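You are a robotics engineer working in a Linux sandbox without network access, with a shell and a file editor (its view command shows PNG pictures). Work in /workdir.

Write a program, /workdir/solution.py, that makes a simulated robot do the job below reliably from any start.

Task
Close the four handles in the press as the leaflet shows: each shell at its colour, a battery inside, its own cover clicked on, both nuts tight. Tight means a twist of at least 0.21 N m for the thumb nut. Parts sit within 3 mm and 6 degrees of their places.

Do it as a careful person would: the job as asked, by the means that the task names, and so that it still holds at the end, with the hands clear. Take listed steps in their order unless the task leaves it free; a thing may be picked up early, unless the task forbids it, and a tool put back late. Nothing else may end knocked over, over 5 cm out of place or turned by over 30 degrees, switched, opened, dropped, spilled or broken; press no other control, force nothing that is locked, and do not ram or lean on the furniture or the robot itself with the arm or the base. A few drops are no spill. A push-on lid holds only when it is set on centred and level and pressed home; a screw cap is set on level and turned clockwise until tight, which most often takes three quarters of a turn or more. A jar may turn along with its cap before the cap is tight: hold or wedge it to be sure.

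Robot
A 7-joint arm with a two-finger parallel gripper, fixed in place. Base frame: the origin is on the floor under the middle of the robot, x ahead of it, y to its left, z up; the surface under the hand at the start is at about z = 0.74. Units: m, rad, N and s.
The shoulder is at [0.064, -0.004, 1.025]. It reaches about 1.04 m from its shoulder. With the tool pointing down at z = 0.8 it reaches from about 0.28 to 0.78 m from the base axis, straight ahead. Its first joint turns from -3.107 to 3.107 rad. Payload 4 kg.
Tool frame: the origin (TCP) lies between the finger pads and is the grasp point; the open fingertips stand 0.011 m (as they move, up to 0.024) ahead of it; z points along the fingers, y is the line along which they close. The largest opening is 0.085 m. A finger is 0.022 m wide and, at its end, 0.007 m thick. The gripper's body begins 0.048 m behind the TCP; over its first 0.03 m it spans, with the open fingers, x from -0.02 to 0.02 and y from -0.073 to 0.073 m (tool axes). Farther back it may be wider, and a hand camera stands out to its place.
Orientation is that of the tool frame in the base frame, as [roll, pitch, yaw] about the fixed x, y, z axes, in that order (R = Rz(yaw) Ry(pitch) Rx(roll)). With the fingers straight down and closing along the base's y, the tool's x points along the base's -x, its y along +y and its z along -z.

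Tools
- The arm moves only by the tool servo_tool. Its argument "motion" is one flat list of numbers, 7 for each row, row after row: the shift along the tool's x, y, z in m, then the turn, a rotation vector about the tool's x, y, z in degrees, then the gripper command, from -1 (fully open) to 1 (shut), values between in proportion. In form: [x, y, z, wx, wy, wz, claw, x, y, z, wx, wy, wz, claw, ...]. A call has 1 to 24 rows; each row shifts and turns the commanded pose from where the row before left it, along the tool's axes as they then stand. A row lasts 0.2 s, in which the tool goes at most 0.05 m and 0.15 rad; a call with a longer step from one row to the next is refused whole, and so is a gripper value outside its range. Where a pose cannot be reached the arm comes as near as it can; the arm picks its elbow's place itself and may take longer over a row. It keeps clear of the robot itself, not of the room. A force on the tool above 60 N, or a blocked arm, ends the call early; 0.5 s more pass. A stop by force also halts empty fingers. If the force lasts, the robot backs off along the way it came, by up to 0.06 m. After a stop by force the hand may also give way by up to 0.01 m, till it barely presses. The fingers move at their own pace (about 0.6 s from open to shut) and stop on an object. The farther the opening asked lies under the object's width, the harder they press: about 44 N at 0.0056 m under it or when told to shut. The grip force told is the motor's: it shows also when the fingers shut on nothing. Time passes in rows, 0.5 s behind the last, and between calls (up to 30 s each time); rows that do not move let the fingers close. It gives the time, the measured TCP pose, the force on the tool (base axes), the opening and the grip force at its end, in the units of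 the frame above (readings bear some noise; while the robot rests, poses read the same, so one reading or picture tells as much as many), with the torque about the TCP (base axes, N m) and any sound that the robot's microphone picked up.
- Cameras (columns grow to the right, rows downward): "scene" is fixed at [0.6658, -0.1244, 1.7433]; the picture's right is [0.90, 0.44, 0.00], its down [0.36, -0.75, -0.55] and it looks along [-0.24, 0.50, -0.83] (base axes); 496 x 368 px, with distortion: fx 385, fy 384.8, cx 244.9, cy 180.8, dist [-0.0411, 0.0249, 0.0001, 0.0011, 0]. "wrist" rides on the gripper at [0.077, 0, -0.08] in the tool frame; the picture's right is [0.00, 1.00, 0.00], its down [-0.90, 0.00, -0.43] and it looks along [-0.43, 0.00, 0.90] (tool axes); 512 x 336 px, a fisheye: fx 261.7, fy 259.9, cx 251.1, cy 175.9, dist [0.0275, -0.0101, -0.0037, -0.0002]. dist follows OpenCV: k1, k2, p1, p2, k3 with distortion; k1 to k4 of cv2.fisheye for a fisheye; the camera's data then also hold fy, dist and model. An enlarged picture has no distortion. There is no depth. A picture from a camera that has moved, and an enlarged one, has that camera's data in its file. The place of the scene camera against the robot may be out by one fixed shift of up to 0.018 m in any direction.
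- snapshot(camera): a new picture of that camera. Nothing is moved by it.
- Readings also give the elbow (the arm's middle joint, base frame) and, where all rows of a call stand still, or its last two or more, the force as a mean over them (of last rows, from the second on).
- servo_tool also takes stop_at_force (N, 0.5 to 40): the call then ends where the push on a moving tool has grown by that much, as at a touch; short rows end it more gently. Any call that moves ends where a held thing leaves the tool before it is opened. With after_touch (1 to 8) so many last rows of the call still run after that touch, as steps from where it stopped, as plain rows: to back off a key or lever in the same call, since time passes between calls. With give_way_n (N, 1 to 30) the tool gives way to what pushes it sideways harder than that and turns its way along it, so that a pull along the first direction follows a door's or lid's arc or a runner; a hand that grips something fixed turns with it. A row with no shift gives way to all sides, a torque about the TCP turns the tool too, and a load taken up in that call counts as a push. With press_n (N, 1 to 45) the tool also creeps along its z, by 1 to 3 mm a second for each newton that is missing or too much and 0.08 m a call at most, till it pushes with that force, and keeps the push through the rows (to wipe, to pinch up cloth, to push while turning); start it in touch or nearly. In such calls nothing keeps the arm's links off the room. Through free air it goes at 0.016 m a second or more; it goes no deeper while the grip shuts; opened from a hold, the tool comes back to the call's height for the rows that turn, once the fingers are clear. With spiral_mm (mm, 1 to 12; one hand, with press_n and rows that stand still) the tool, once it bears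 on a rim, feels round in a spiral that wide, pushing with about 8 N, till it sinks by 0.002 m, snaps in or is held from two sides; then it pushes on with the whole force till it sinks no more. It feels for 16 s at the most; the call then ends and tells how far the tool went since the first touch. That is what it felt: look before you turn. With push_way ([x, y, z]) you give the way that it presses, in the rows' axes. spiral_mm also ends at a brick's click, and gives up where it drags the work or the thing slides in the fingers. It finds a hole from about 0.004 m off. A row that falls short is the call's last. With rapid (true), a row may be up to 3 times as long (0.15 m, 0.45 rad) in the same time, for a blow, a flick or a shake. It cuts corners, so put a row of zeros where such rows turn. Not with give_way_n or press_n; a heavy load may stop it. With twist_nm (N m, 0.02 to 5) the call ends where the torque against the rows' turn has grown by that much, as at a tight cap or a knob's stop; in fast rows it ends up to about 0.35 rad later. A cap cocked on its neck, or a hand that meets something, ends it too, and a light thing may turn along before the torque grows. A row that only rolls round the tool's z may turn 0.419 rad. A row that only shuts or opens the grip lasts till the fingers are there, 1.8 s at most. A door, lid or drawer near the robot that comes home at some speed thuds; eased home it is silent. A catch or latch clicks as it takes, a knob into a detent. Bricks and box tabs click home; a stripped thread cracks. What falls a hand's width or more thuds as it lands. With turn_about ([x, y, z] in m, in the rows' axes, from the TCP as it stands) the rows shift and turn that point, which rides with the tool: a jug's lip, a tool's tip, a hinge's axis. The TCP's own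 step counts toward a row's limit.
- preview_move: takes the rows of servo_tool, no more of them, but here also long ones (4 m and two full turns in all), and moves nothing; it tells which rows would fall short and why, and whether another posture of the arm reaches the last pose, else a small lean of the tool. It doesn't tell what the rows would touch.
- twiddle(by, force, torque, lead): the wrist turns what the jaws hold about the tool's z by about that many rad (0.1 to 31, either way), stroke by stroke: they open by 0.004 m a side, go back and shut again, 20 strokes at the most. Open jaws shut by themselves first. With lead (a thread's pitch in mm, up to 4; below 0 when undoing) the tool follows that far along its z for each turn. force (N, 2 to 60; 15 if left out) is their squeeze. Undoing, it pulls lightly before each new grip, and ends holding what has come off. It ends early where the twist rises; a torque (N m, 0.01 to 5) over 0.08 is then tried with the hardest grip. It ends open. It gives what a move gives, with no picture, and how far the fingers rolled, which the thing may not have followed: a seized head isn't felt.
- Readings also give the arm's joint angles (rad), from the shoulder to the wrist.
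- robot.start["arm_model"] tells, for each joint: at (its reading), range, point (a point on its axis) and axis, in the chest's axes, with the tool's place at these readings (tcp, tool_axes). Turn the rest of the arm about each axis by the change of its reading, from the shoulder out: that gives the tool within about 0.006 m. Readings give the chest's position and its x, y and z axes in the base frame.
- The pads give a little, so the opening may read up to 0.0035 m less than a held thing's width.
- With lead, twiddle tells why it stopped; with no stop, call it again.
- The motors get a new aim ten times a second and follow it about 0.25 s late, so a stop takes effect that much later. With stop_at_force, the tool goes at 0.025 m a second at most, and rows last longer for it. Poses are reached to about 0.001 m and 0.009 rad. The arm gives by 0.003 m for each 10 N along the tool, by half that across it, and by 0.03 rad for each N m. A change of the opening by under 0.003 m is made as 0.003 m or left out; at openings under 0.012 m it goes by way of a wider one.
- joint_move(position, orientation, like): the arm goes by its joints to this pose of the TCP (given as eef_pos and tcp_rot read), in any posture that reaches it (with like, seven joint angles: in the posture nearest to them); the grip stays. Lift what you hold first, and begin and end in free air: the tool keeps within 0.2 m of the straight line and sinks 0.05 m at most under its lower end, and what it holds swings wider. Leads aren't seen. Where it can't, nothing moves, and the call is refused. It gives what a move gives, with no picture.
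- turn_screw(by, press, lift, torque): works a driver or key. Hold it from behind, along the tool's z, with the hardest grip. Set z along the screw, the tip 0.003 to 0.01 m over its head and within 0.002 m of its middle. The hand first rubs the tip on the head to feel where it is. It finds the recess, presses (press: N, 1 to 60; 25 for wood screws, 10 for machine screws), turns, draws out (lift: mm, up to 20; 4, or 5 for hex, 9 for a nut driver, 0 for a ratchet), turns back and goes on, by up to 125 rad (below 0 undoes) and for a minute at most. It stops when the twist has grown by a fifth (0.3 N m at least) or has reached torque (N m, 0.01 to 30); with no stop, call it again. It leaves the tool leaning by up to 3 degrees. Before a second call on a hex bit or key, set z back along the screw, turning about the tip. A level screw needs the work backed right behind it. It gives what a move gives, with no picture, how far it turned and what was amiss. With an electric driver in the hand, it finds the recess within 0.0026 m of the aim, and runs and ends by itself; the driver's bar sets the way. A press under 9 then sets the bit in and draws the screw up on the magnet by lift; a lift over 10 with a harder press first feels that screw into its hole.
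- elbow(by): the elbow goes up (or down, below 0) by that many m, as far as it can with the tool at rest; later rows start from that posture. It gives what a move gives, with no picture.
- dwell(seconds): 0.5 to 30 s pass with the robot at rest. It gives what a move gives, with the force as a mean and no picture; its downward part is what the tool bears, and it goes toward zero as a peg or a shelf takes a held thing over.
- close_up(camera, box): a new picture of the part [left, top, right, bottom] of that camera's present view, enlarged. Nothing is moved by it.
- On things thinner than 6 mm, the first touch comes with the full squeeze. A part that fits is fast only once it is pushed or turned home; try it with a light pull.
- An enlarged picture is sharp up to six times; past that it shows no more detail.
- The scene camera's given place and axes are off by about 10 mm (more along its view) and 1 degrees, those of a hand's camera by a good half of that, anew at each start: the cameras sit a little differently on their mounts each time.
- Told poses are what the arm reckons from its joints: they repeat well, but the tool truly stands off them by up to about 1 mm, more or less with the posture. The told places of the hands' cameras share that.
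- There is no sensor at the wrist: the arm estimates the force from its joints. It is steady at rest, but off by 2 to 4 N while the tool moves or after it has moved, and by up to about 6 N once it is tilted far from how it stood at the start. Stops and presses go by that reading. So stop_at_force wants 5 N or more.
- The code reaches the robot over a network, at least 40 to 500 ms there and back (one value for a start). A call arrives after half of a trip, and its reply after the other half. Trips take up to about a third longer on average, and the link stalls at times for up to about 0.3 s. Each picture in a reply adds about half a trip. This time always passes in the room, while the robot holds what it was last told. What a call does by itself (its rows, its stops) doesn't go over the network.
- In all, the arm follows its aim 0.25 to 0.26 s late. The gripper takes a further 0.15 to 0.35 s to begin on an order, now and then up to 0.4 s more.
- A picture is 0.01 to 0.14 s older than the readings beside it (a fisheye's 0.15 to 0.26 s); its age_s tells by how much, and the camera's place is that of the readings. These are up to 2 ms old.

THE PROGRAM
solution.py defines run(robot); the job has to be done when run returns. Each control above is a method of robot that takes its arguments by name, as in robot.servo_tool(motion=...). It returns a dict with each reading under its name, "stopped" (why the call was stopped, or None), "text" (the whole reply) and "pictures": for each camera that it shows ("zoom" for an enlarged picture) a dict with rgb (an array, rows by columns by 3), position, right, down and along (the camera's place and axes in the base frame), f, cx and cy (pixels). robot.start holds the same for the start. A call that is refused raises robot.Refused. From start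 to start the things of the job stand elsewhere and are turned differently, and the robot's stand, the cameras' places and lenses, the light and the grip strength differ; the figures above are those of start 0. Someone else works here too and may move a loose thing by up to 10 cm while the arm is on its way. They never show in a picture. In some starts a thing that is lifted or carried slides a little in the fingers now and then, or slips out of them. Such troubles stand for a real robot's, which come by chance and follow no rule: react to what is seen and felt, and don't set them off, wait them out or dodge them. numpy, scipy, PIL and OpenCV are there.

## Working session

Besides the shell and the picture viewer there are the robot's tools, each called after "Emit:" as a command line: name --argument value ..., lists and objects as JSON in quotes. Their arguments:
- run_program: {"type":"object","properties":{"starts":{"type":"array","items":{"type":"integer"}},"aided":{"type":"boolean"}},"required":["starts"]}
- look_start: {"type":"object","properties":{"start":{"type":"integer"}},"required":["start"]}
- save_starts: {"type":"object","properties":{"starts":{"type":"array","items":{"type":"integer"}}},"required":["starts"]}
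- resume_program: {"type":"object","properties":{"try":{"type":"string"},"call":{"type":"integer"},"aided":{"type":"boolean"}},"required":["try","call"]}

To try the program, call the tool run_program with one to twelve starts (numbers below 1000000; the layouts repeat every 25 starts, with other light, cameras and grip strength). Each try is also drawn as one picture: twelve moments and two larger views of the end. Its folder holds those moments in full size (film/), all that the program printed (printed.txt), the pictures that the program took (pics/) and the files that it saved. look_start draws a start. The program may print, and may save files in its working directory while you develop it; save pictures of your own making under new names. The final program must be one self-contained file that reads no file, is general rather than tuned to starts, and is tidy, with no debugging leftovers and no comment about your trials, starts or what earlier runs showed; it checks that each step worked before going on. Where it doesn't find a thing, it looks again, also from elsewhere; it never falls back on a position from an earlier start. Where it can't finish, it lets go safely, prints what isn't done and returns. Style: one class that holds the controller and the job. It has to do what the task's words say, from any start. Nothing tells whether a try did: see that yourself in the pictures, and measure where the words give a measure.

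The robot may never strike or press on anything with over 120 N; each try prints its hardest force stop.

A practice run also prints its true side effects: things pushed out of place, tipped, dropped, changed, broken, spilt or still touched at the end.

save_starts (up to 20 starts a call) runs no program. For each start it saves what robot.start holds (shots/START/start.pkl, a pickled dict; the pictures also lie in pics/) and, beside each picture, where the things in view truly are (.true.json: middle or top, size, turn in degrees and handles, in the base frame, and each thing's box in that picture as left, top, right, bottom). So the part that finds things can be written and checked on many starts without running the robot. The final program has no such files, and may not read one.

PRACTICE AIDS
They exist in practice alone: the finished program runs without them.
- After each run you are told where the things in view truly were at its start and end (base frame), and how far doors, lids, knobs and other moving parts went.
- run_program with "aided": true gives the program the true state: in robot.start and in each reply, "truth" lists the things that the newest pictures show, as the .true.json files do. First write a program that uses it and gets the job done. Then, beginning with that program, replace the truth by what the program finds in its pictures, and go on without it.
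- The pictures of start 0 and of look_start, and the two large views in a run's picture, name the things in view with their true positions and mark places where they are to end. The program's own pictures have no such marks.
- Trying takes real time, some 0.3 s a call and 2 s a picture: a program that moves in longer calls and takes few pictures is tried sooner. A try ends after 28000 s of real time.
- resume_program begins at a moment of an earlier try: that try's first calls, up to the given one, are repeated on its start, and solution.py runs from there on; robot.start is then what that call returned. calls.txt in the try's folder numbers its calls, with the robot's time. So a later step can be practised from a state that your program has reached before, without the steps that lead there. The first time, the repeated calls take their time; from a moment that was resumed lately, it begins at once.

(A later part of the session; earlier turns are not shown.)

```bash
            if workable(self.arm, tools[k]) and hand_clears(posts, tools[k], hold, hold.width + 8):
                return goals[k]
        return None

    def plan(self, thing):
        """The best hold on a thing, and the pose that it can be brought to with it, if any."""
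        holds, place = grasps(thing.kind), self.place_for(thing)
        tools = thing.pose @ np.array([hold.pose for hold in holds])
        costs = np.array([hold.cost for hold in holds]) + twist_cost(self.arm, tools)
        for spoilt in thing.spoilt:
            costs += 3 * np.array([norm(vector(inv(spoilt) @ hold.pose)) < 7 for hold in holds])
        costs[~workable(self.arm, tools)] = np.inf
        grounds = [height_map(self.press, self.obstacles(but=thing), margin) for margin in (1, 2, 4, 7)]
        posts = height_map(self.press, press_bodies(self.press), 2)
        best = Item(cost=np.inf)
        for k in np.argsort(costs):
            if costs[k] >= best.cost:
                break
            hold = holds[k]
            room = sum(1 for _ in takewhile(lambda ground: hand_clears(ground, tools[k], hold, hold.opening), grounds))
            cost = costs[k] + (np.inf, 9, 3.5, 0.7, 0)[room]
            if cost < best.cost:
                goal = self.delivery(thing.kind, place, hold, posts) if hold.final else None
                cost += 6 * (goal is None)
                if cost < best.cost:
                    best = Item(thing=thing, hold=hold, place=place, goal=goal, cost=cost)
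        return best

    def free_spot(self, thing):
        """A spot on the table where the held thing can be set down and then be taken in a better hold."""
        x, y, turn = np.meshgrid(np.arange(-260, 140, 15), np.arange(-510, 511, 15), np.arange(0, 360, 20))
        spots = self.press @ pose(x.ravel(), y.ravel(), -PLATE_HEIGHT, rz=turn.ravel())
        hold = Item(pose=inv(thing.in_hand), width=thing.hold.width)
        again = next(hold for hold in grasps(thing.kind) if hold.height > 0)
        spots = spots[workable(self.arm, spots @ hold.pose) & workable(self.arm, raised(spots @ again.pose, 25))]
        known = cv2.convexHull(np.float32(np.vstack(self.table)[:, :2]))
        costs = (norm(spots[:, :2, 3] - thing.pose[:2, 3], axis=1) / 200 + norm(spots[:, :2, 3] - self.press[:2, 3], axis=1) / 300
                 + twist_cost(self.arm, spots @ hold.pose) + twist_cost(self.arm, spots @ again.pose))
        spots = spots[np.argsort(costs)]
        length, width, _ = KINDS[thing.kind].size
        foot = lattice(-length / 2, length / 2, -width / 2, width / 2, 1, 1, 10)
        for margin, overhang in ((12, 0), (8, 10), (5, 20), (3, 30)):
            ground = height_map(self.press, self.obstacles(), margin)
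            for spot in spots[headroom(ground, spots, foot) > 0]:
                if (all(cv2.pointPolygonTest(known, corner[:2].tolist(), True) > -overhang for corner in body(thing.kind, spot))
                        and hand_clears(ground, spot @ hold.pose, hold, hold.width + 12)
                        and hand_clears(ground, spot @ again.pose, again, again.opening)):
                    return spot
        return None

    # ------------------------------------------------------------ taking and putting

    def refresh_posture(self):
        """Brings the elbow back up if it has drifted."""
        if abs(self.state['joint angles'][2]) > 0.45:
            self.swing(self.aim)

    def measure_bar(self, bar):
        """Measures the bar from over its middle, where both holes show. Tells whether it is still there."""
        turn = wrap(2 * (heading(bar.pose) - 90 - bearing(self.arm, bar.pose))) / 2
        view = self.look_from(bar.pose, 250, turn, 10)
        self.observe(view)
        T = rough_fit([view], KINDS['bar'].shape, bar.pose, np.array([8, 3, 0, 0, 0, 1]), tries=300)
        fit = fine_fit([view], KINDS['bar'].shape, T, lying_spread('bar', 3, 1, 2))
        if colour_of(view, 'bar', fit.pose) and fit.share > 0.8:
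            bar.pose = fit.pose
        else:
            self.forget(bar)
        return bar.state == 'loose'

    def take(self, plan):
        """Looks at a thing from close by, grips and lifts it. Gives the plan that was followed, or None."""
        thing = plan.thing
        if thing.kind == 'bar' and not self.measure_bar(thing):
            return None
        self.opening = max(plan.hold.opening, 56)
        if self.travel(self.over(thing.pose @ plan.hold.pose)):
            return None
        self.refresh_posture()
        view = self.look()
        self.observe(view)
        fit = follow(view, thing)
        if thing.state != 'loose' or fit.share < 0.8 * KINDS[thing.kind].share:
            self.forget(thing)
            return None
        if thing.kind == 'bar':
            _, y, _, _, _, turn = vector(inv(thing.pose) @ fit.pose)
            if abs(y) > 2 or abs(turn) > 0.7:
                return None
            fit.pose = thing.pose @ pose(0, y, rz=turn)
        thing.pose = fit.pose
        plan = self.plan(thing)
        if plan.cost == np.inf:
            return None
        hold, T = plan.hold, thing.pose @ plan.hold.pose
        start = self.over(T)
        if norm(vector(inv(self.aim) @ start)) > 12:
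            self.travel(start)
        if abs(self.opening - hold.opening) > 8:
            self.set_fingers(hold.opening)
        self.opening = hold.opening
        thing.spoilt.append(hold.pose)
        self.straight(raised(T, KINDS[thing.kind].size[2] - hold.height + 8), rest=1)
        self.straight(T, stop_at_force=12)
        if self.tool()[2, 3] < T[2, 3] + 3:
            self.set_fingers(0)
            if abs(self.width() - hold.width) < 3.5:
                x, _, z = (inv(T) @ self.tool())[:3, 3]
                thing.state, thing.hold, thing.in_hand, self.held = 'held', hold, pose(-x, 0, -z) @ inv(hold.pose), thing
                self.straight(self.over(T, 35), shift=20)
                return plan if self.holding() else None
            self.set_fingers(hold.opening)
        self.straight(start, rest=1)
        self.settle()
        return None

    def holding(self):
        """Whether the thing is still in the fingers. If not, it is forgotten and the hand gets clear."""
        if self.held and (abs(self.width() - self.held.hold.width) > 4 or 'left' in (self.state['stopped'] or '')):
            self.lose()
        return self.held is not None

    def lose(self):
        self.forget(self.held)
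        self.held = None
        self.set_fingers(min(self.width() + 10, FULLY_OPEN))
        self.straight(self.over(self.aim, 20))
        self.observe(self.look_from(pose(*self.tool()[:2, 3], self.press[2, 3]), 250))

    def measure_in_hand(self, view):
        """Measures how the held thing sits in the fingers. Tells whether it was made out."""
        thing, pivot = self.held, self.held.hold.pose @ pose(z=fingertip(self.held.hold.width) - 6)
        shape, T = KINDS[thing.kind].shape, view.tool @ thing.in_hand
        along, turn = float(thing.kind != 'bar'), float(thing.kind != 'nut')
        spread = np.array([3 * along, 0.5, 2, 0.7, 3, 0.7 * turn])
        fits = [fine_fit([view], shape, T, spread, reaches=(6, 4, 3), pivot=pivot)]
        if fits[0].share < 0.85:
            for wide in (1, 2.5):
                start = rough_fit([view], shape, T, wide * np.array([6 * along, 0.4, 4, 0, 8, 0.4 * turn]), (6, 3, 1.5), 3000, pivot)
                fits.append(fine_fit([view], shape, start, spread, reaches=(6, 4, 3), pivot=pivot))
        fit = max(fits, key=lambda fit: fit.share)
        if fit.share > 0.55:
            thing.in_hand = inv(view.tool) @ fit.pose
        return fit.share > 0.55

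    def press_shift(self, view):
        """How far the press seems shifted from this posture, as a pose to put before what is known of it."""
        near = [body(t.kind, view.tool @ t.in_hand if t.state == 'held' else t.pose, 1) for t in self.things]
        fit = fine_fit([without(view, near)], PRESS, self.press, [0.7, 0.7, 0.5, 0, 0, 0.15], reaches=(5, 3, 2.5))
        return fit.pose @ inv(self.press) if fit.share > 0.6 and apart(fit.pose, self.press) < 3 else np.eye(4)

    def look_at_place(self, kind, goal):
        around = moved(level(goal), lattice(-45, 45, -45, 45, 0, 0, 45))
        return self.look(np.vstack([around] + ([body(kind, self.tool() @ self.held.in_hand)] if self.held else [])
                                   + [body(kind, goal)]))

    def release(self, T, gap=8):
        """Opens the fingers on the held thing, which is then at T, and lifts the hand clear."""
        thing, self.held = self.held, None
        thing.state, thing.pose, thing.spoilt = 'loose', T, []
        self.set_fingers(thing.hold.width + gap)
        self.straight(self.over(self.aim, 45), rest=2, shift=25)
        self.settle()

    def set_aside(self):
        """Sets the held thing down on a free spot of the table."""
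        thing = self.held
        spot = self.free_spot(thing)
        if spot is None:
            spot = level(thing.pose)
        self.travel(self.over(spot @ inv(thing.in_hand), 25))
        if not self.holding():
            return
        self.measure_in_hand(self.look(body(thing.kind, self.tool() @ thing.in_hand)))
        T = spot @ inv(thing.in_hand)
        if not reachable(self.arm, T, 0.15) or slant(T @ inv(self.aim)) > 12:
            T = pose(*spot[:3, 3] - (self.aim @ thing.in_hand)[:3, 3]) @ self.aim
        self.straight(raised(T, 20))
        self.straight(raised(T, -4), stop_at_force=7)
        if self.holding():
            self.release(spot, 12)
            thing.blur = np.inf

    def insert(self, goal):
        """Brings the held thing into its place, feeling for the bottom. Tells whether it got there."""
        thing = self.held
        kind = thing.kind
        entry, slack = {'shell': (38, 2.5), 'battery': (18, 2.5), 'cover': (12, 4.5), 'bar': (30, 3), 'nut': (6, 2.5)}[kind]
        nudges = [(x, 0) for x in (0, 3.5, -3.5, 7, -7)] if kind == 'bar' else [(0, 0), (0, 0), (0.8, 0), (-0.8, 0)]
        for nudge in nudges:
            self.travel(self.over(release_pose(kind, goal, inv(thing.in_hand)), entry + 4))
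            if not self.holding():
                return False
            view = self.look_at_place(kind, goal)
            if not self.measure_in_hand(view):
                return False
            hold = Item(pose=inv(thing.in_hand), width=thing.hold.width)
            T = release_pose(kind, self.press_shift(view) @ goal @ pose(*nudge), hold.pose)
            posts = height_map(self.press, press_bodies(self.press), 0)
            if not reachable(self.arm, T, 0.15) or not hand_clears(posts, raised(T, 1.5), hold, hold.width + 6):
                return False
            start = self.aim
            self.straight(raised(T, entry), rest=1, shift=15)
            self.straight(raised(T, 0 if kind == 'battery' else -3), stop_at_force=7 if kind == 'nut' else 11)
            if not self.holding():
                return False
            if self.tool()[2, 3] < T[2, 3] + slack:
                return True
            self.straight(raised(self.aim, start[2, 3] - self.aim[2, 3]), rest=1, shift=20)
            self.settle()
        return False

    def inspect(self, kind, goal):
        """Where a thing that should be at the goal is seen, as the press is known. None if it isn't seen."""
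        view = self.look_at_place(kind, goal)
        shift, shape = self.press_shift(view), KINDS[kind].shape
        spread = np.array([1.5, 1, 1.5, 1, 2, 1.5 * (kind != 'nut')])
        fits = [fine_fit([view], shape, shift @ goal, spread, reaches=(6, 4, 3))]
        if fits[0].share < 0.8:
            start = rough_fit([view], shape, raised(shift @ goal, 6), 5 * spread, (6, 3, 1.5), 4000)
            fits.append(fine_fit([view], shape, start, 2 * spread, reaches=(6, 4, 3)))
        fit = max(fits, key=lambda fit: fit.share)
        return inv(shift) @ fit.pose if fit.share > 0.55 else None

    def sits(self, thing, goal, height=2.5):
        """Whether the thing is seen to sit in its place. Notes where it is."""
        T = self.inspect(thing.kind, goal)
        if T is None:
            self.forget(thing)
            return False
        thing.pose = T
        return apart(T, goal) < 2.8 and abs(T[2, 3] - goal[2, 3]) < height and slant(T) < 4

    # ------------------------------------------------------------ the steps of the leaflet

    def click(self, cover, goal):
        """Presses a cover home with the shut fingers. Tells whether it clicked."""
        T = goal @ pose(-8, 0, 6) @ DOWN @ pose(z=-fingertip(0))
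        self.set_fingers(0)
        self.straight(raised(T, 10))
        self.straight(raised(T, -2), stop_at_force=7)
        for force in (18, 30, 45):
            if not self.snaps:
                self.servo(rest=8, press_n=force)
        self.aim = self.tool()
        self.straight(raised(T, 75), rest=2)
        self.settle()
        return self.snaps > 0

    def tighten(self, T):
        """Turns the nut under the tool until the twist is reached. Tells whether it was."""
        for _ in range(6):
            self.state = self.robot.twiddle(by=31, force=15, torque=0.32, lead=1.25)
            self.opening, self.aim = 44, self.tool()
            if 'torque' in (self.state['stopped'] or ''):
                return True
            self.straight(raised(T, self.aim[2, 3] - T[2, 3]), rest=1, shift=10)
        return False

    def fit_one(self, plan):
        """Takes one thing to its place, or to a spot from which it can be, and checks the outcome."""
        plan = self.take(plan)
        if not plan:
            return
        thing, goal = plan.thing, plan.goal
        self.snaps = 0
        if goal is None or not self.insert(goal):
            if self.held:
                self.set_aside()
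            return
        if thing.kind == 'nut':
            tight = self.tighten(self.aim)
            goal = raised(goal, NUT_ON_BAR - NUT_ON_TIP)
            self.release(goal, 12)
            done = self.sits(thing, goal) and tight
        elif thing.kind == 'bar':
            self.release(goal)
            done = True
        else:
            self.release(goal)
            done = self.sits(thing, goal, 4 if thing.kind == 'cover' else 2.5)
            if done and thing.kind == 'cover':
                done = self.click(thing, goal)
        if done:
            thing.state = 'placed'
            if thing.kind == 'shell':
                x, y = np.clip((inv(goal) @ thing.pose)[:2, 3], -0.7, 0.7)
                plan.place.nest.shell = goal @ pose(x, y)

    def missing(self, kind):
        return KINDS[kind].count - sum(thing.kind == kind and thing.state == 'placed' for thing in self.things)

    def fit_all(self, kind):
        for _ in range(4 * KINDS[kind].count + 6):
            if not self.missing(kind):
                return
            if not self.wanted(kind):
                self.search(kind)
            plan = min((self.plan(thing) for thing in self.wanted(kind)), key=lambda plan: plan.cost)
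            if plan.cost == np.inf:
                raise RuntimeError(f'no hold was found on a {kind}')
            self.fit_one(plan)
        if self.missing(kind):
            raise RuntimeError(f'a {kind} could not be put in its place')

    def run(self):
        try:
            self.survey()
            for kind in KINDS:
                self.fit_all(kind)
            print('Done: four handles are closed and clamped, and both nuts are tight.')
        except (RuntimeError, self.robot.Refused) as trouble:
            print(f'Stopped, as {trouble}. Not done:', ', '.join(f'{self.missing(kind)} x {kind}' for kind in KINDS if self.missing(kind)))
            if self.held:
                self.set_aside()
        if self.press is not None:
            self.opening = FULLY_OPEN
            self.travel(self.viewpoint(self.press @ pose(-120), 300))


def run(robot):
    HandlePressJob(robot).run()
'''
open(p,'w').write(s)
E
sed -i 's/^from itertools import product/from itertools import product, takewhile/' src/a_geometry.py
cat > my/t6.py <<'E'
# offline planning over the known layouts
from dev import *
import random
for s in map(int,sys.argv[1:]):
    st=pickle.load(open(f'shots/{s}/start.pkl','rb'));j=HandlePressJob(Item(start=st));TR=truth(s)
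    try:
        P,M,Lf,_=pickle.load(open(glob.glob(f'runs/*_start{s}/cal.pkl')[-1],'rb'))
    except Exception:
        v=make_view(st['pictures']['scene']);P=find_press(v,pose(400,100,754),650)
        # correct the scene camera by the parts
        d=[]
        for t in TR:
            if t.kind=='cover':
                T=rough_fit([v],KINDS['cover'].shape,raised(t.pose,P[2,3]-753.6),np.array([25,25,0,0,0,2]),(2,1,0.7),1500);d.append(T[:3,3]-t.pose[:3,3])
        P=pose(*-np.median(d,0))@P;Lf=P@pose(165,0,-13.6)
    P[2,3]=753.6;Lf[2,3]=740
    j.press=P;j.leaflet=Lf;j.fixtures=press_bodies(P)+leaflet_bodies(Lf);j.table=[moved(P,PLATE),moved(Lf,LEAFLET[:2])]
    j.nests=[Item(colour=c,y=y,shell=P@pose(0,y)@SHELL_IN_NEST) for c,y in zip(HUES,NEST_Y)]
    for t in TR: j.take_note(Item(kind=t.kind,colour=t.name.split()[0] if t.kind in('shell','cover') else 'black',pose=t.pose,blur=1,state='loose',spoilt=[]))
    print('==',s,len(j.things))
    for kind in KINDS:
        for _ in range(12):
            if not j.wanted(kind): break
            t0=time.time();p=min((j.plan(t) for t in j.wanted(kind)),key=lambda p:p.cost)
            if p.cost==np.inf: print('   NO HOLD',kind);break
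            t=p.thing;h=p.hold;tipp=moved(h.pose,[[0,0,fingertip(h.width)]])[0]
            msg='  %-7s %-6s cost %4.1f xy %5.1f %5.1f h %4.1f turn %4.0f pitch %2.0f w %2.0f open %2.0f r %3.0f'%(kind,t.colour,p.cost,tipp[0],tipp[1],h.height,heading(h.pose),slant(h.pose),h.width,h.opening,norm(t.pose[:2,3]-[60,0]))
            if p.goal is None:
                t.state='held';t.hold=h;t.in_hand=inv(h.pose);sp=j.free_spot(t);t.state='loose'
                if sp is None: print(msg,'NO SPOT');break
                t.pose=sp;msg+=' STAGE %s'%vector(inv(P)@sp)[[0,1,5]].round()
            else:
                t.pose=p.goal;t.state='placed'
            if p.cost>1.5 or p.goal is None: print(msg,'%.1fs'%(time.time()-t0))
E
python3 my/t6.py 0 1 2 3 4 5 > my/o.txt 2>&1 & python3 my/t6.py 6 7 8 9 10 11 > my/o2.txt 2>&1; wait; cat my/o.txt my/o2.txt
```

```text
== 0 15
  shell   blue   cost  8.0 xy -10.0   0.0 h  9.0 turn  180 pitch  0 w 44 open 64 r 555 STAGE [-155.  240.  120.] 0.7s
  shell   blue   cost  4.6 xy -10.0   0.0 h 19.0 turn    0 pitch  0 w 44 open 64 r 549 0.4s
  shell   yellow cost  9.9 xy -10.0   0.0 h  9.0 turn    0 pitch 30 w 44 open 64 r 850 STAGE [ 10. 285.  20.] 0.4s
  shell   pink   cost 10.0 xy -10.0   0.0 h  9.0 turn    0 pitch 30 w 44 open 64 r 828 STAGE [ 25. 255.  40.] 0.3s
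  shell   pink   cost  3.9 xy -20.0   0.0 h 16.5 turn    0 pitch  8 w 44 open 64 r 712 0.1s
  nut     black  cost  7.0 xy   0.0   0.0 h  3.0 turn -135 pitch  8 w 32 open 52 r 750 STAGE [-50. 360. 100.] 0.3s
  nut     black  cost  9.8 xy   0.0   0.0 h  3.0 turn   15 pitch 30 w 32 open 52 r 859 STAGE [-125. -165.  -20.] 0.2s
== 1 15
  shell   green  cost  1.8 xy -10.0   0.0 h  9.0 turn    0 pitch  0 w 44 open 64 r 499 0.4s
  shell   pink   cost  4.1 xy -20.0   0.0 h 16.5 turn    0 pitch  8 w 44 open 64 r 629 0.3s
  shell   blue   cost  4.5 xy -10.0   0.0 h 19.0 turn    0 pitch  0 w 44 open 64 r 662 0.2s
  nut     black  cost  7.9 xy   0.0   0.0 h  3.0 turn -120 pitch 15 w 32 open 52 r 767 STAGE [ 10. 405. 100.] 0.2s
== 2 15
  shell   pink   cost  4.3 xy -10.0   0.0 h 19.0 turn    0 pitch  0 w 44 open 64 r 638 0.3s
  shell   blue   cost  5.4 xy -10.0   0.0 h 19.0 turn    0 pitch  0 w 44 open 64 r 515 0.2s
== 3 15
  shell   blue   cost  5.5 xy -10.0   0.0 h 19.0 turn    0 pitch  0 w 44 open 64 r 559 0.4s
  shell   pink   cost  6.8 xy -10.0   0.0 h 19.0 turn    0 pitch  8 w 44 open 64 r 667 0.2s
  battery black  cost  2.4 xy   0.0   0.0 h 16.0 turn    0 pitch  0 w 38 open 58 r 528 0.0s
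  nut     black  cost  8.8 xy   0.0   0.0 h  3.0 turn   30 pitch 22 w 32 open 52 r 801 STAGE [ -5. 390.   0.] 0.3s
  nut     black  cost  8.8 xy   0.0   0.0 h  3.0 turn    0 pitch 22 w 32 open 52 r 814 STAGE [-125. -135.  -20.] 0.2s
== 4 15
  shell   pink   cost  4.1 xy -20.0   0.0 h 16.5 turn    0 pitch  8 w 44 open 64 r 713 0.4s
  shell   blue   cost  5.1 xy -10.0   0.0 h 19.0 turn    0 pitch  0 w 44 open 64 r 687 0.3s
  shell   yellow cost  9.0 xy -10.0   0.0 h  9.0 turn  180 pitch  8 w 44 open 64 r 738 STAGE [ 25. 315. -60.] 0.4s
  nut     black  cost  7.9 xy   0.0   0.0 h  3.0 turn -135 pitch 15 w 32 open 52 r 759 STAGE [-35. 405. 120.] 0.3s
== 5 15
  shell   blue   cost  4.0 xy -20.0   0.0 h 16.5 turn    0 pitch  8 w 44 open 64 r 488 0.3s
  shell   pink   cost  4.5 xy -10.0   0.0 h 19.0 turn    0 pitch  0 w 44 open 64 r 619 0.2s
== 6 15
  shell   pink   cost  4.0 xy -20.0   0.0 h 16.5 turn    0 pitch  8 w 44 open 64 r 549 0.3s
  shell   blue   cost  4.0 xy -20.0   0.0 h 16.5 turn    0 pitch  8 w 44 open 64 r 476 0.2s
  nut     black  cost  7.0 xy   0.0   0.0 h  3.0 turn   60 pitch  8 w 32 open 52 r 746 STAGE [  25. -420.  -80.] 0.4s
  nut     black  cost  7.0 xy   0.0   0.0 h  3.0 turn -105 pitch  8 w 32 open 52 r 732 STAGE [130. 330.  80.] 0.3s
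== 7 15
  shell   blue   cost  4.1 xy -20.0   0.0 h 16.5 turn    0 pitch  8 w 44 open 64 r 581 0.3s
  shell   pink   cost  5.6 xy -20.0   0.0 h 16.5 turn    0 pitch  8 w 44 open 64 r 645 0.2s
  shell   yellow cost 12.2 xy -10.0   0.0 h  9.0 turn  180 pitch 30 w 44 open 64 r 780 STAGE [ 70. 285. -60.] 0.3s
== 8 15
  shell   blue   cost  4.1 xy -10.0   0.0 h 19.0 turn    0 pitch  0 w 44 open 64 r 530 0.4s
  shell   pink   cost  4.3 xy -10.0   0.0 h 19.0 turn    0 pitch  0 w 44 open 64 r 660 0.2s
  shell   yellow cost 14.9 xy -51.8  -1.6 h 15.0 turn  -90 pitch 15 w  2 open 14 r 779 STAGE [ 70. 315.  80.] 0.2s
  nut     black  cost  7.9 xy   0.0   0.0 h  3.0 turn  -45 pitch 15 w 32 open 52 r 777 STAGE [  25. -405.    0.] 0.2s
== 9 15
  shell   blue   cost  4.3 xy -20.0   0.0 h 16.5 turn    0 pitch  8 w 44 open 64 r 697 0.3s
  shell   pink   cost  6.4 xy -20.0   0.0 h 16.5 turn    0 pitch  8 w 44 open 64 r 643 0.1s
   NO HOLD shell
  nut     black  cost  9.8 xy   0.0   0.0 h  3.0 turn   75 pitch 30 w 32 open 52 r 866 STAGE [ 25. 285. -40.] 0.2s
== 10 15
  shell   green  cost  2.8 xy -10.0   0.0 h  9.0 turn    0 pitch  8 w 44 open 64 r 532 0.4s
  shell   pink   cost  3.9 xy -20.0   0.0 h 16.5 turn    0 pitch  8 w 44 open 64 r 684 0.4s
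  shell   blue   cost  4.0 xy -20.0   0.0 h 16.5 turn    0 pitch  8 w 44 open 64 r 570 0.3s
  shell   yellow cost 13.3 xy -10.0   0.0 h  9.0 turn  180 pitch 38 w 44 open 64 r 798 STAGE [ 55. 255. -80.] 0.2s
  nut     black  cost  7.9 xy   0.0   0.0 h  3.0 turn  -75 pitch 15 w 32 open 52 r 788 STAGE [ -5. 390.  80.] 0.2s
== 11 15
  shell   blue   cost  4.0 xy -20.0   0.0 h 16.5 turn    0 pitch  8 w 44 open 64 r 622 0.5s
  shell   pink   cost  5.6 xy -10.0   0.0 h 19.0 turn    0 pitch  0 w 44 open 64 r 677 0.4s
  shell   green  cost  8.0 xy -10.0   0.0 h  9.0 turn  180 pitch  0 w 44 open 64 r 498 STAGE [-155.  270.  120.] 0.4s
```

```bash
cd /workdir; wc -l src/*.py; cat src/a_geometry.py src/b_models.py
```

```text
   87 src/a_geometry.py
  101 src/b_models.py
  110 src/c_arm.py
  242 src/d_vision.py
  123 src/e_finding.py
   70 src/f_grasps.py
  585 src/g_job.py
 1318 total
"""Closes four handles in the press: shells, batteries, covers, clamp bar and thumb nuts.

Lengths are in mm and angles in degrees, except joint angles. A pose is a 4 x 4 matrix.
A thing's frame lies in the middle of its underside, with x along it (toward the fork).
The press's frame lies in the middle of the plate's top, with x away from the colour labels.
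"""
from functools import cache
from itertools import product, takewhile
from types import SimpleNamespace as Item

import cv2
import numpy as np
from numpy.linalg import inv, norm
from scipy.optimize import least_squares, linear_sum_assignment
from scipy.spatial.transform import Rotation


# ---------------------------------------------------------------- poses

def pose(x=0, y=0, z=0, rx=0, ry=0, rz=0):
    """A pose from a shift and a rotation vector; arrays give a stack of poses."""
    v = np.stack(np.broadcast_arrays(x, y, z, rx, ry, rz), -1).astype(float)
    T = np.tile(np.eye(4), v.shape[:-1] + (1, 1))
    T[..., :3, :3] = Rotation.from_rotvec(v[..., 3:], degrees=True).as_matrix()
    T[..., :3, 3] = v[..., :3]
    return T


def vector(T):
    """The shift and the rotation vector of a pose."""
    return np.r_[T[:3, 3], Rotation.from_matrix(T[:3, :3]).as_rotvec(degrees=True)]


def moved(T, points):
    return np.asarray(points, float) @ np.swapaxes(T[..., :3, :3], -1, -2) + T[..., None, :3, 3]


def raised(T, height):
    return pose(z=height) @ T


def wrap(angle):
    return (angle + 180) % 360 - 180


def heading(T):
    return np.degrees(np.arctan2(T[1, 0], T[0, 0]))


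def slant(T):
    """The angle between a pose's z axis and the vertical."""
    return np.degrees(np.arccos(min(abs(T[2, 2]), 1)))


def apart(A, B):
    """The level distance between two poses."""
    return norm(A[:2, 3] - B[:2, 3])


def rect(x0, x1, y0, y1, z):
    return np.array([[x0, y0, z], [x1, y0, z], [x1, y1, z], [x0, y1, z]], float)


def block(x0, x1, y0, y1, z0, z1):
    return np.vstack([rect(x0, x1, y0, y1, z0), rect(x0, x1, y0, y1, z1)])


def disc(x, y, z, radius):
    a = np.arange(20) * np.pi / 10
    return np.c_[x + radius * np.cos(a), y + radius * np.sin(a), np.full(len(a), z)]


def cylinder(x, y, z0, z1, radius):
    return np.vstack([disc(x, y, z0, radius), disc(x, y, z1, radius)])


def is_solid(points):
    return len(points) > 4 and np.ptp(points[:, 2]) > 0


def lattice(x0, x1, y0, y1, z0, z1, step):
    """Points on the faces of a block."""
    axes = [np.linspace(a, b, int(np.ceil(abs(b - a) / step)) + 1) for a, b in ((x0, x1), (y0, y1), (z0, z1))]
    P = np.stack(np.meshgrid(*axes), -1).reshape(-1, 3)
    return P[((P == [x0, y0, z0]) | (P == [x1, y1, z1])).any(1)]


# ---------------------------------------------------------------- the things of the job
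# A shape is a list of convex parts, each with the contrast that its outline shows.

BRIGHT, DARK, ANY, UNSEEN = 1, -1, 0, None
SIDES = (-1, 1)
TABLE_Z = 740
PLATE_HEIGHT = 13.6
NEST_Y = (-105, -35, 35, 105)
STUDS = ((-4, -158), (-4, 158))
STUD_HEIGHT = 60
PLATE = rect(-75, 75, -179, 179, 0)
LEAFLET = np.array([[0, -210, 0], [0, 210, 0], [193, 210, 265], [193, -210, 265]], float)


def label(y):
    return rect(-72.1, -55, y - 24, y + 24, 0)


def press_shape():
    shape = [(PLATE, BRIGHT)]
    shape += [(disc(62.1 * a, 166.3 * b, 0, 2), DARK) for a, b in product(SIDES, SIDES)]
    guide = ((0, 0), (6, 0), (6, 36), (3, 36), (0, 31.2))
    for y in NEST_Y:
        shape.append((label(y), ANY))
        for x, s in product((-34, 30), SIDES):
            shape.append((np.array([[x + 6 * e, y + s * (22.6 + d), z] for e in SIDES for d, z in guide]), DARK))
        for x, s, half in ((-45.1, -1, 12), (61.05, 1, 20)):
            shape.append((np.array([[x + s * d, y + half * e, z] for e in SIDES for d, z in guide]), DARK))
        shape.append((np.vstack([block(38.45, 61, y - 10.5, y + 10.5, 0, 8), rect(41.5, 61, y - 7.5, y + 7.5, 12)]), DARK))
    for x, y in STUDS:
        shape += [(cylinder(x, y, 0, 36, 9), UNSEEN), (cylinder(x, y, 36, STUD_HEIGHT, 4), UNSEEN)]
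    return shape


def shell_shape():
    parts = [rect(-52.5, -51.4, -19, 19, 27), rect(27.3, 28.55, -10.5, 10.5, 7.5), disc(12.2, 15.45, 16.5, 2)]
    for s in SIDES:
        parts += [rect(-49, 37, 20.4 * s, 21.9 * s, 27), disc(-47.7, 16.7 * s, 26, 2), disc(45.8, 16.4 * s, 17.5, 2.25),
                  rect(50.05, 51.6, 13 * s, 17 * s, 16.4), rect(44.5, 50, 11.8 * s, 12.95 * s, 16.4)]
    return [(part, BRIGHT) for part in parts]


def cover_shape():
    flank = ((22, 0), (22, 1.5), (20.7, 4.7), (17.6, 6))
    parts = [[[x, s * y, z] for s in SIDES for y, z in flank for x in (-51 + z / 15, 20.2)]]
    for s in SIDES:
        parts.append([[x, s * y, z] for y, z in flank + ((12.95, 6), (12.95, 0)) for x in (15, 45.6)]
                     + [[51.6, s * y, z] for y in (12.95, 22) for z in (0, 1.9)])
    return [(np.array(part, float), ANY) for part in parts]


def battery_shape():
    return [(rect(-18, 18, -10, 10, 24), BRIGHT)]


def bar_shape():
    return [(rect(-174, 174, -11, 11, 17), BRIGHT)] + [(disc(158 * s, 0, 17, 5.1), DARK) for s in SIDES]


def nut_shape():
    return [(disc(0, 0, 17, 6), BRIGHT), (cylinder(0, 0, 0, 17, 15.7), DARK)]


PRESS = press_shape()

# size: length, width, height. turn: the turn after which it looks the same. stands: the heights over the table
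# at which it is looked for. score, share: how well its outline must match. play: how far off its place it may sit.
KINDS = {
    'shell': Item(shape=shell_shape(), size=(105, 44, 27), turn=360, count=4, stands=(0,), score=0.2, share=0.72),
    'battery': Item(shape=battery_shape(), size=(53, 38, 24), turn=180, count=4, stands=(0,), score=0.6, share=0.93),
    'cover': Item(shape=cover_shape(), size=(103, 44, 6), turn=360, count=4, stands=(13, 0), score=0.65, share=0.6),
    'bar': Item(shape=bar_shape(), size=(348, 22, 17), turn=180, count=1, stands=(0,), score=0.25, share=0.75),
    'nut': Item(shape=nut_shape(), size=(32, 32, 17), turn=0, count=2, stands=(0,), score=0.3, share=0.8),
}
HUES = {'blue': 208, 'yellow': 50, 'green': 146, 'pink': 338}
SHELL_IN_NEST, BATTERY_IN_SHELL, COVER_ON_SHELL = pose(8.7), pose(-17.6, 0, 1.6), pose(-2.6, 0, 27.2)
BAR_ON_STUDS = pose(-4, 0, 34, rz=90)
NUT_ON_TIP, NUT_ON_BAR = 58.7, 51


def body(kind, T=np.eye(4), margin=0):
    """The corners of a convex body that holds a thing."""
    length, width, height = KINDS[kind].size
    x, y = length / 2 + margin, width / 2 + margin
    return moved(T, cylinder(0, 0, 0, height, x) if kind == 'nut' else block(-x, x, -y, y, 0, height))


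def press_bodies(T):
    return [moved(T, points) for points, _ in PRESS if is_solid(points) or points is PLATE]


def leaflet_bodies(T):
    """The leaning leaflet as a flight of steps."""
    return [moved(T, rect(193 * k / 60, 230, -210, 210, 265 * (k + 1) / 60)) for k in range(60)]


def rest_bodies(cover):
    """The part of the cover rest that lies under one cover: the board and two rails."""
    return [moved(cover, rect(x0, x1, -38, 38, z)) for x0, x1, z in ((-72, 72, -9), (-34, -26, 0), (29, 37, 0))]
```

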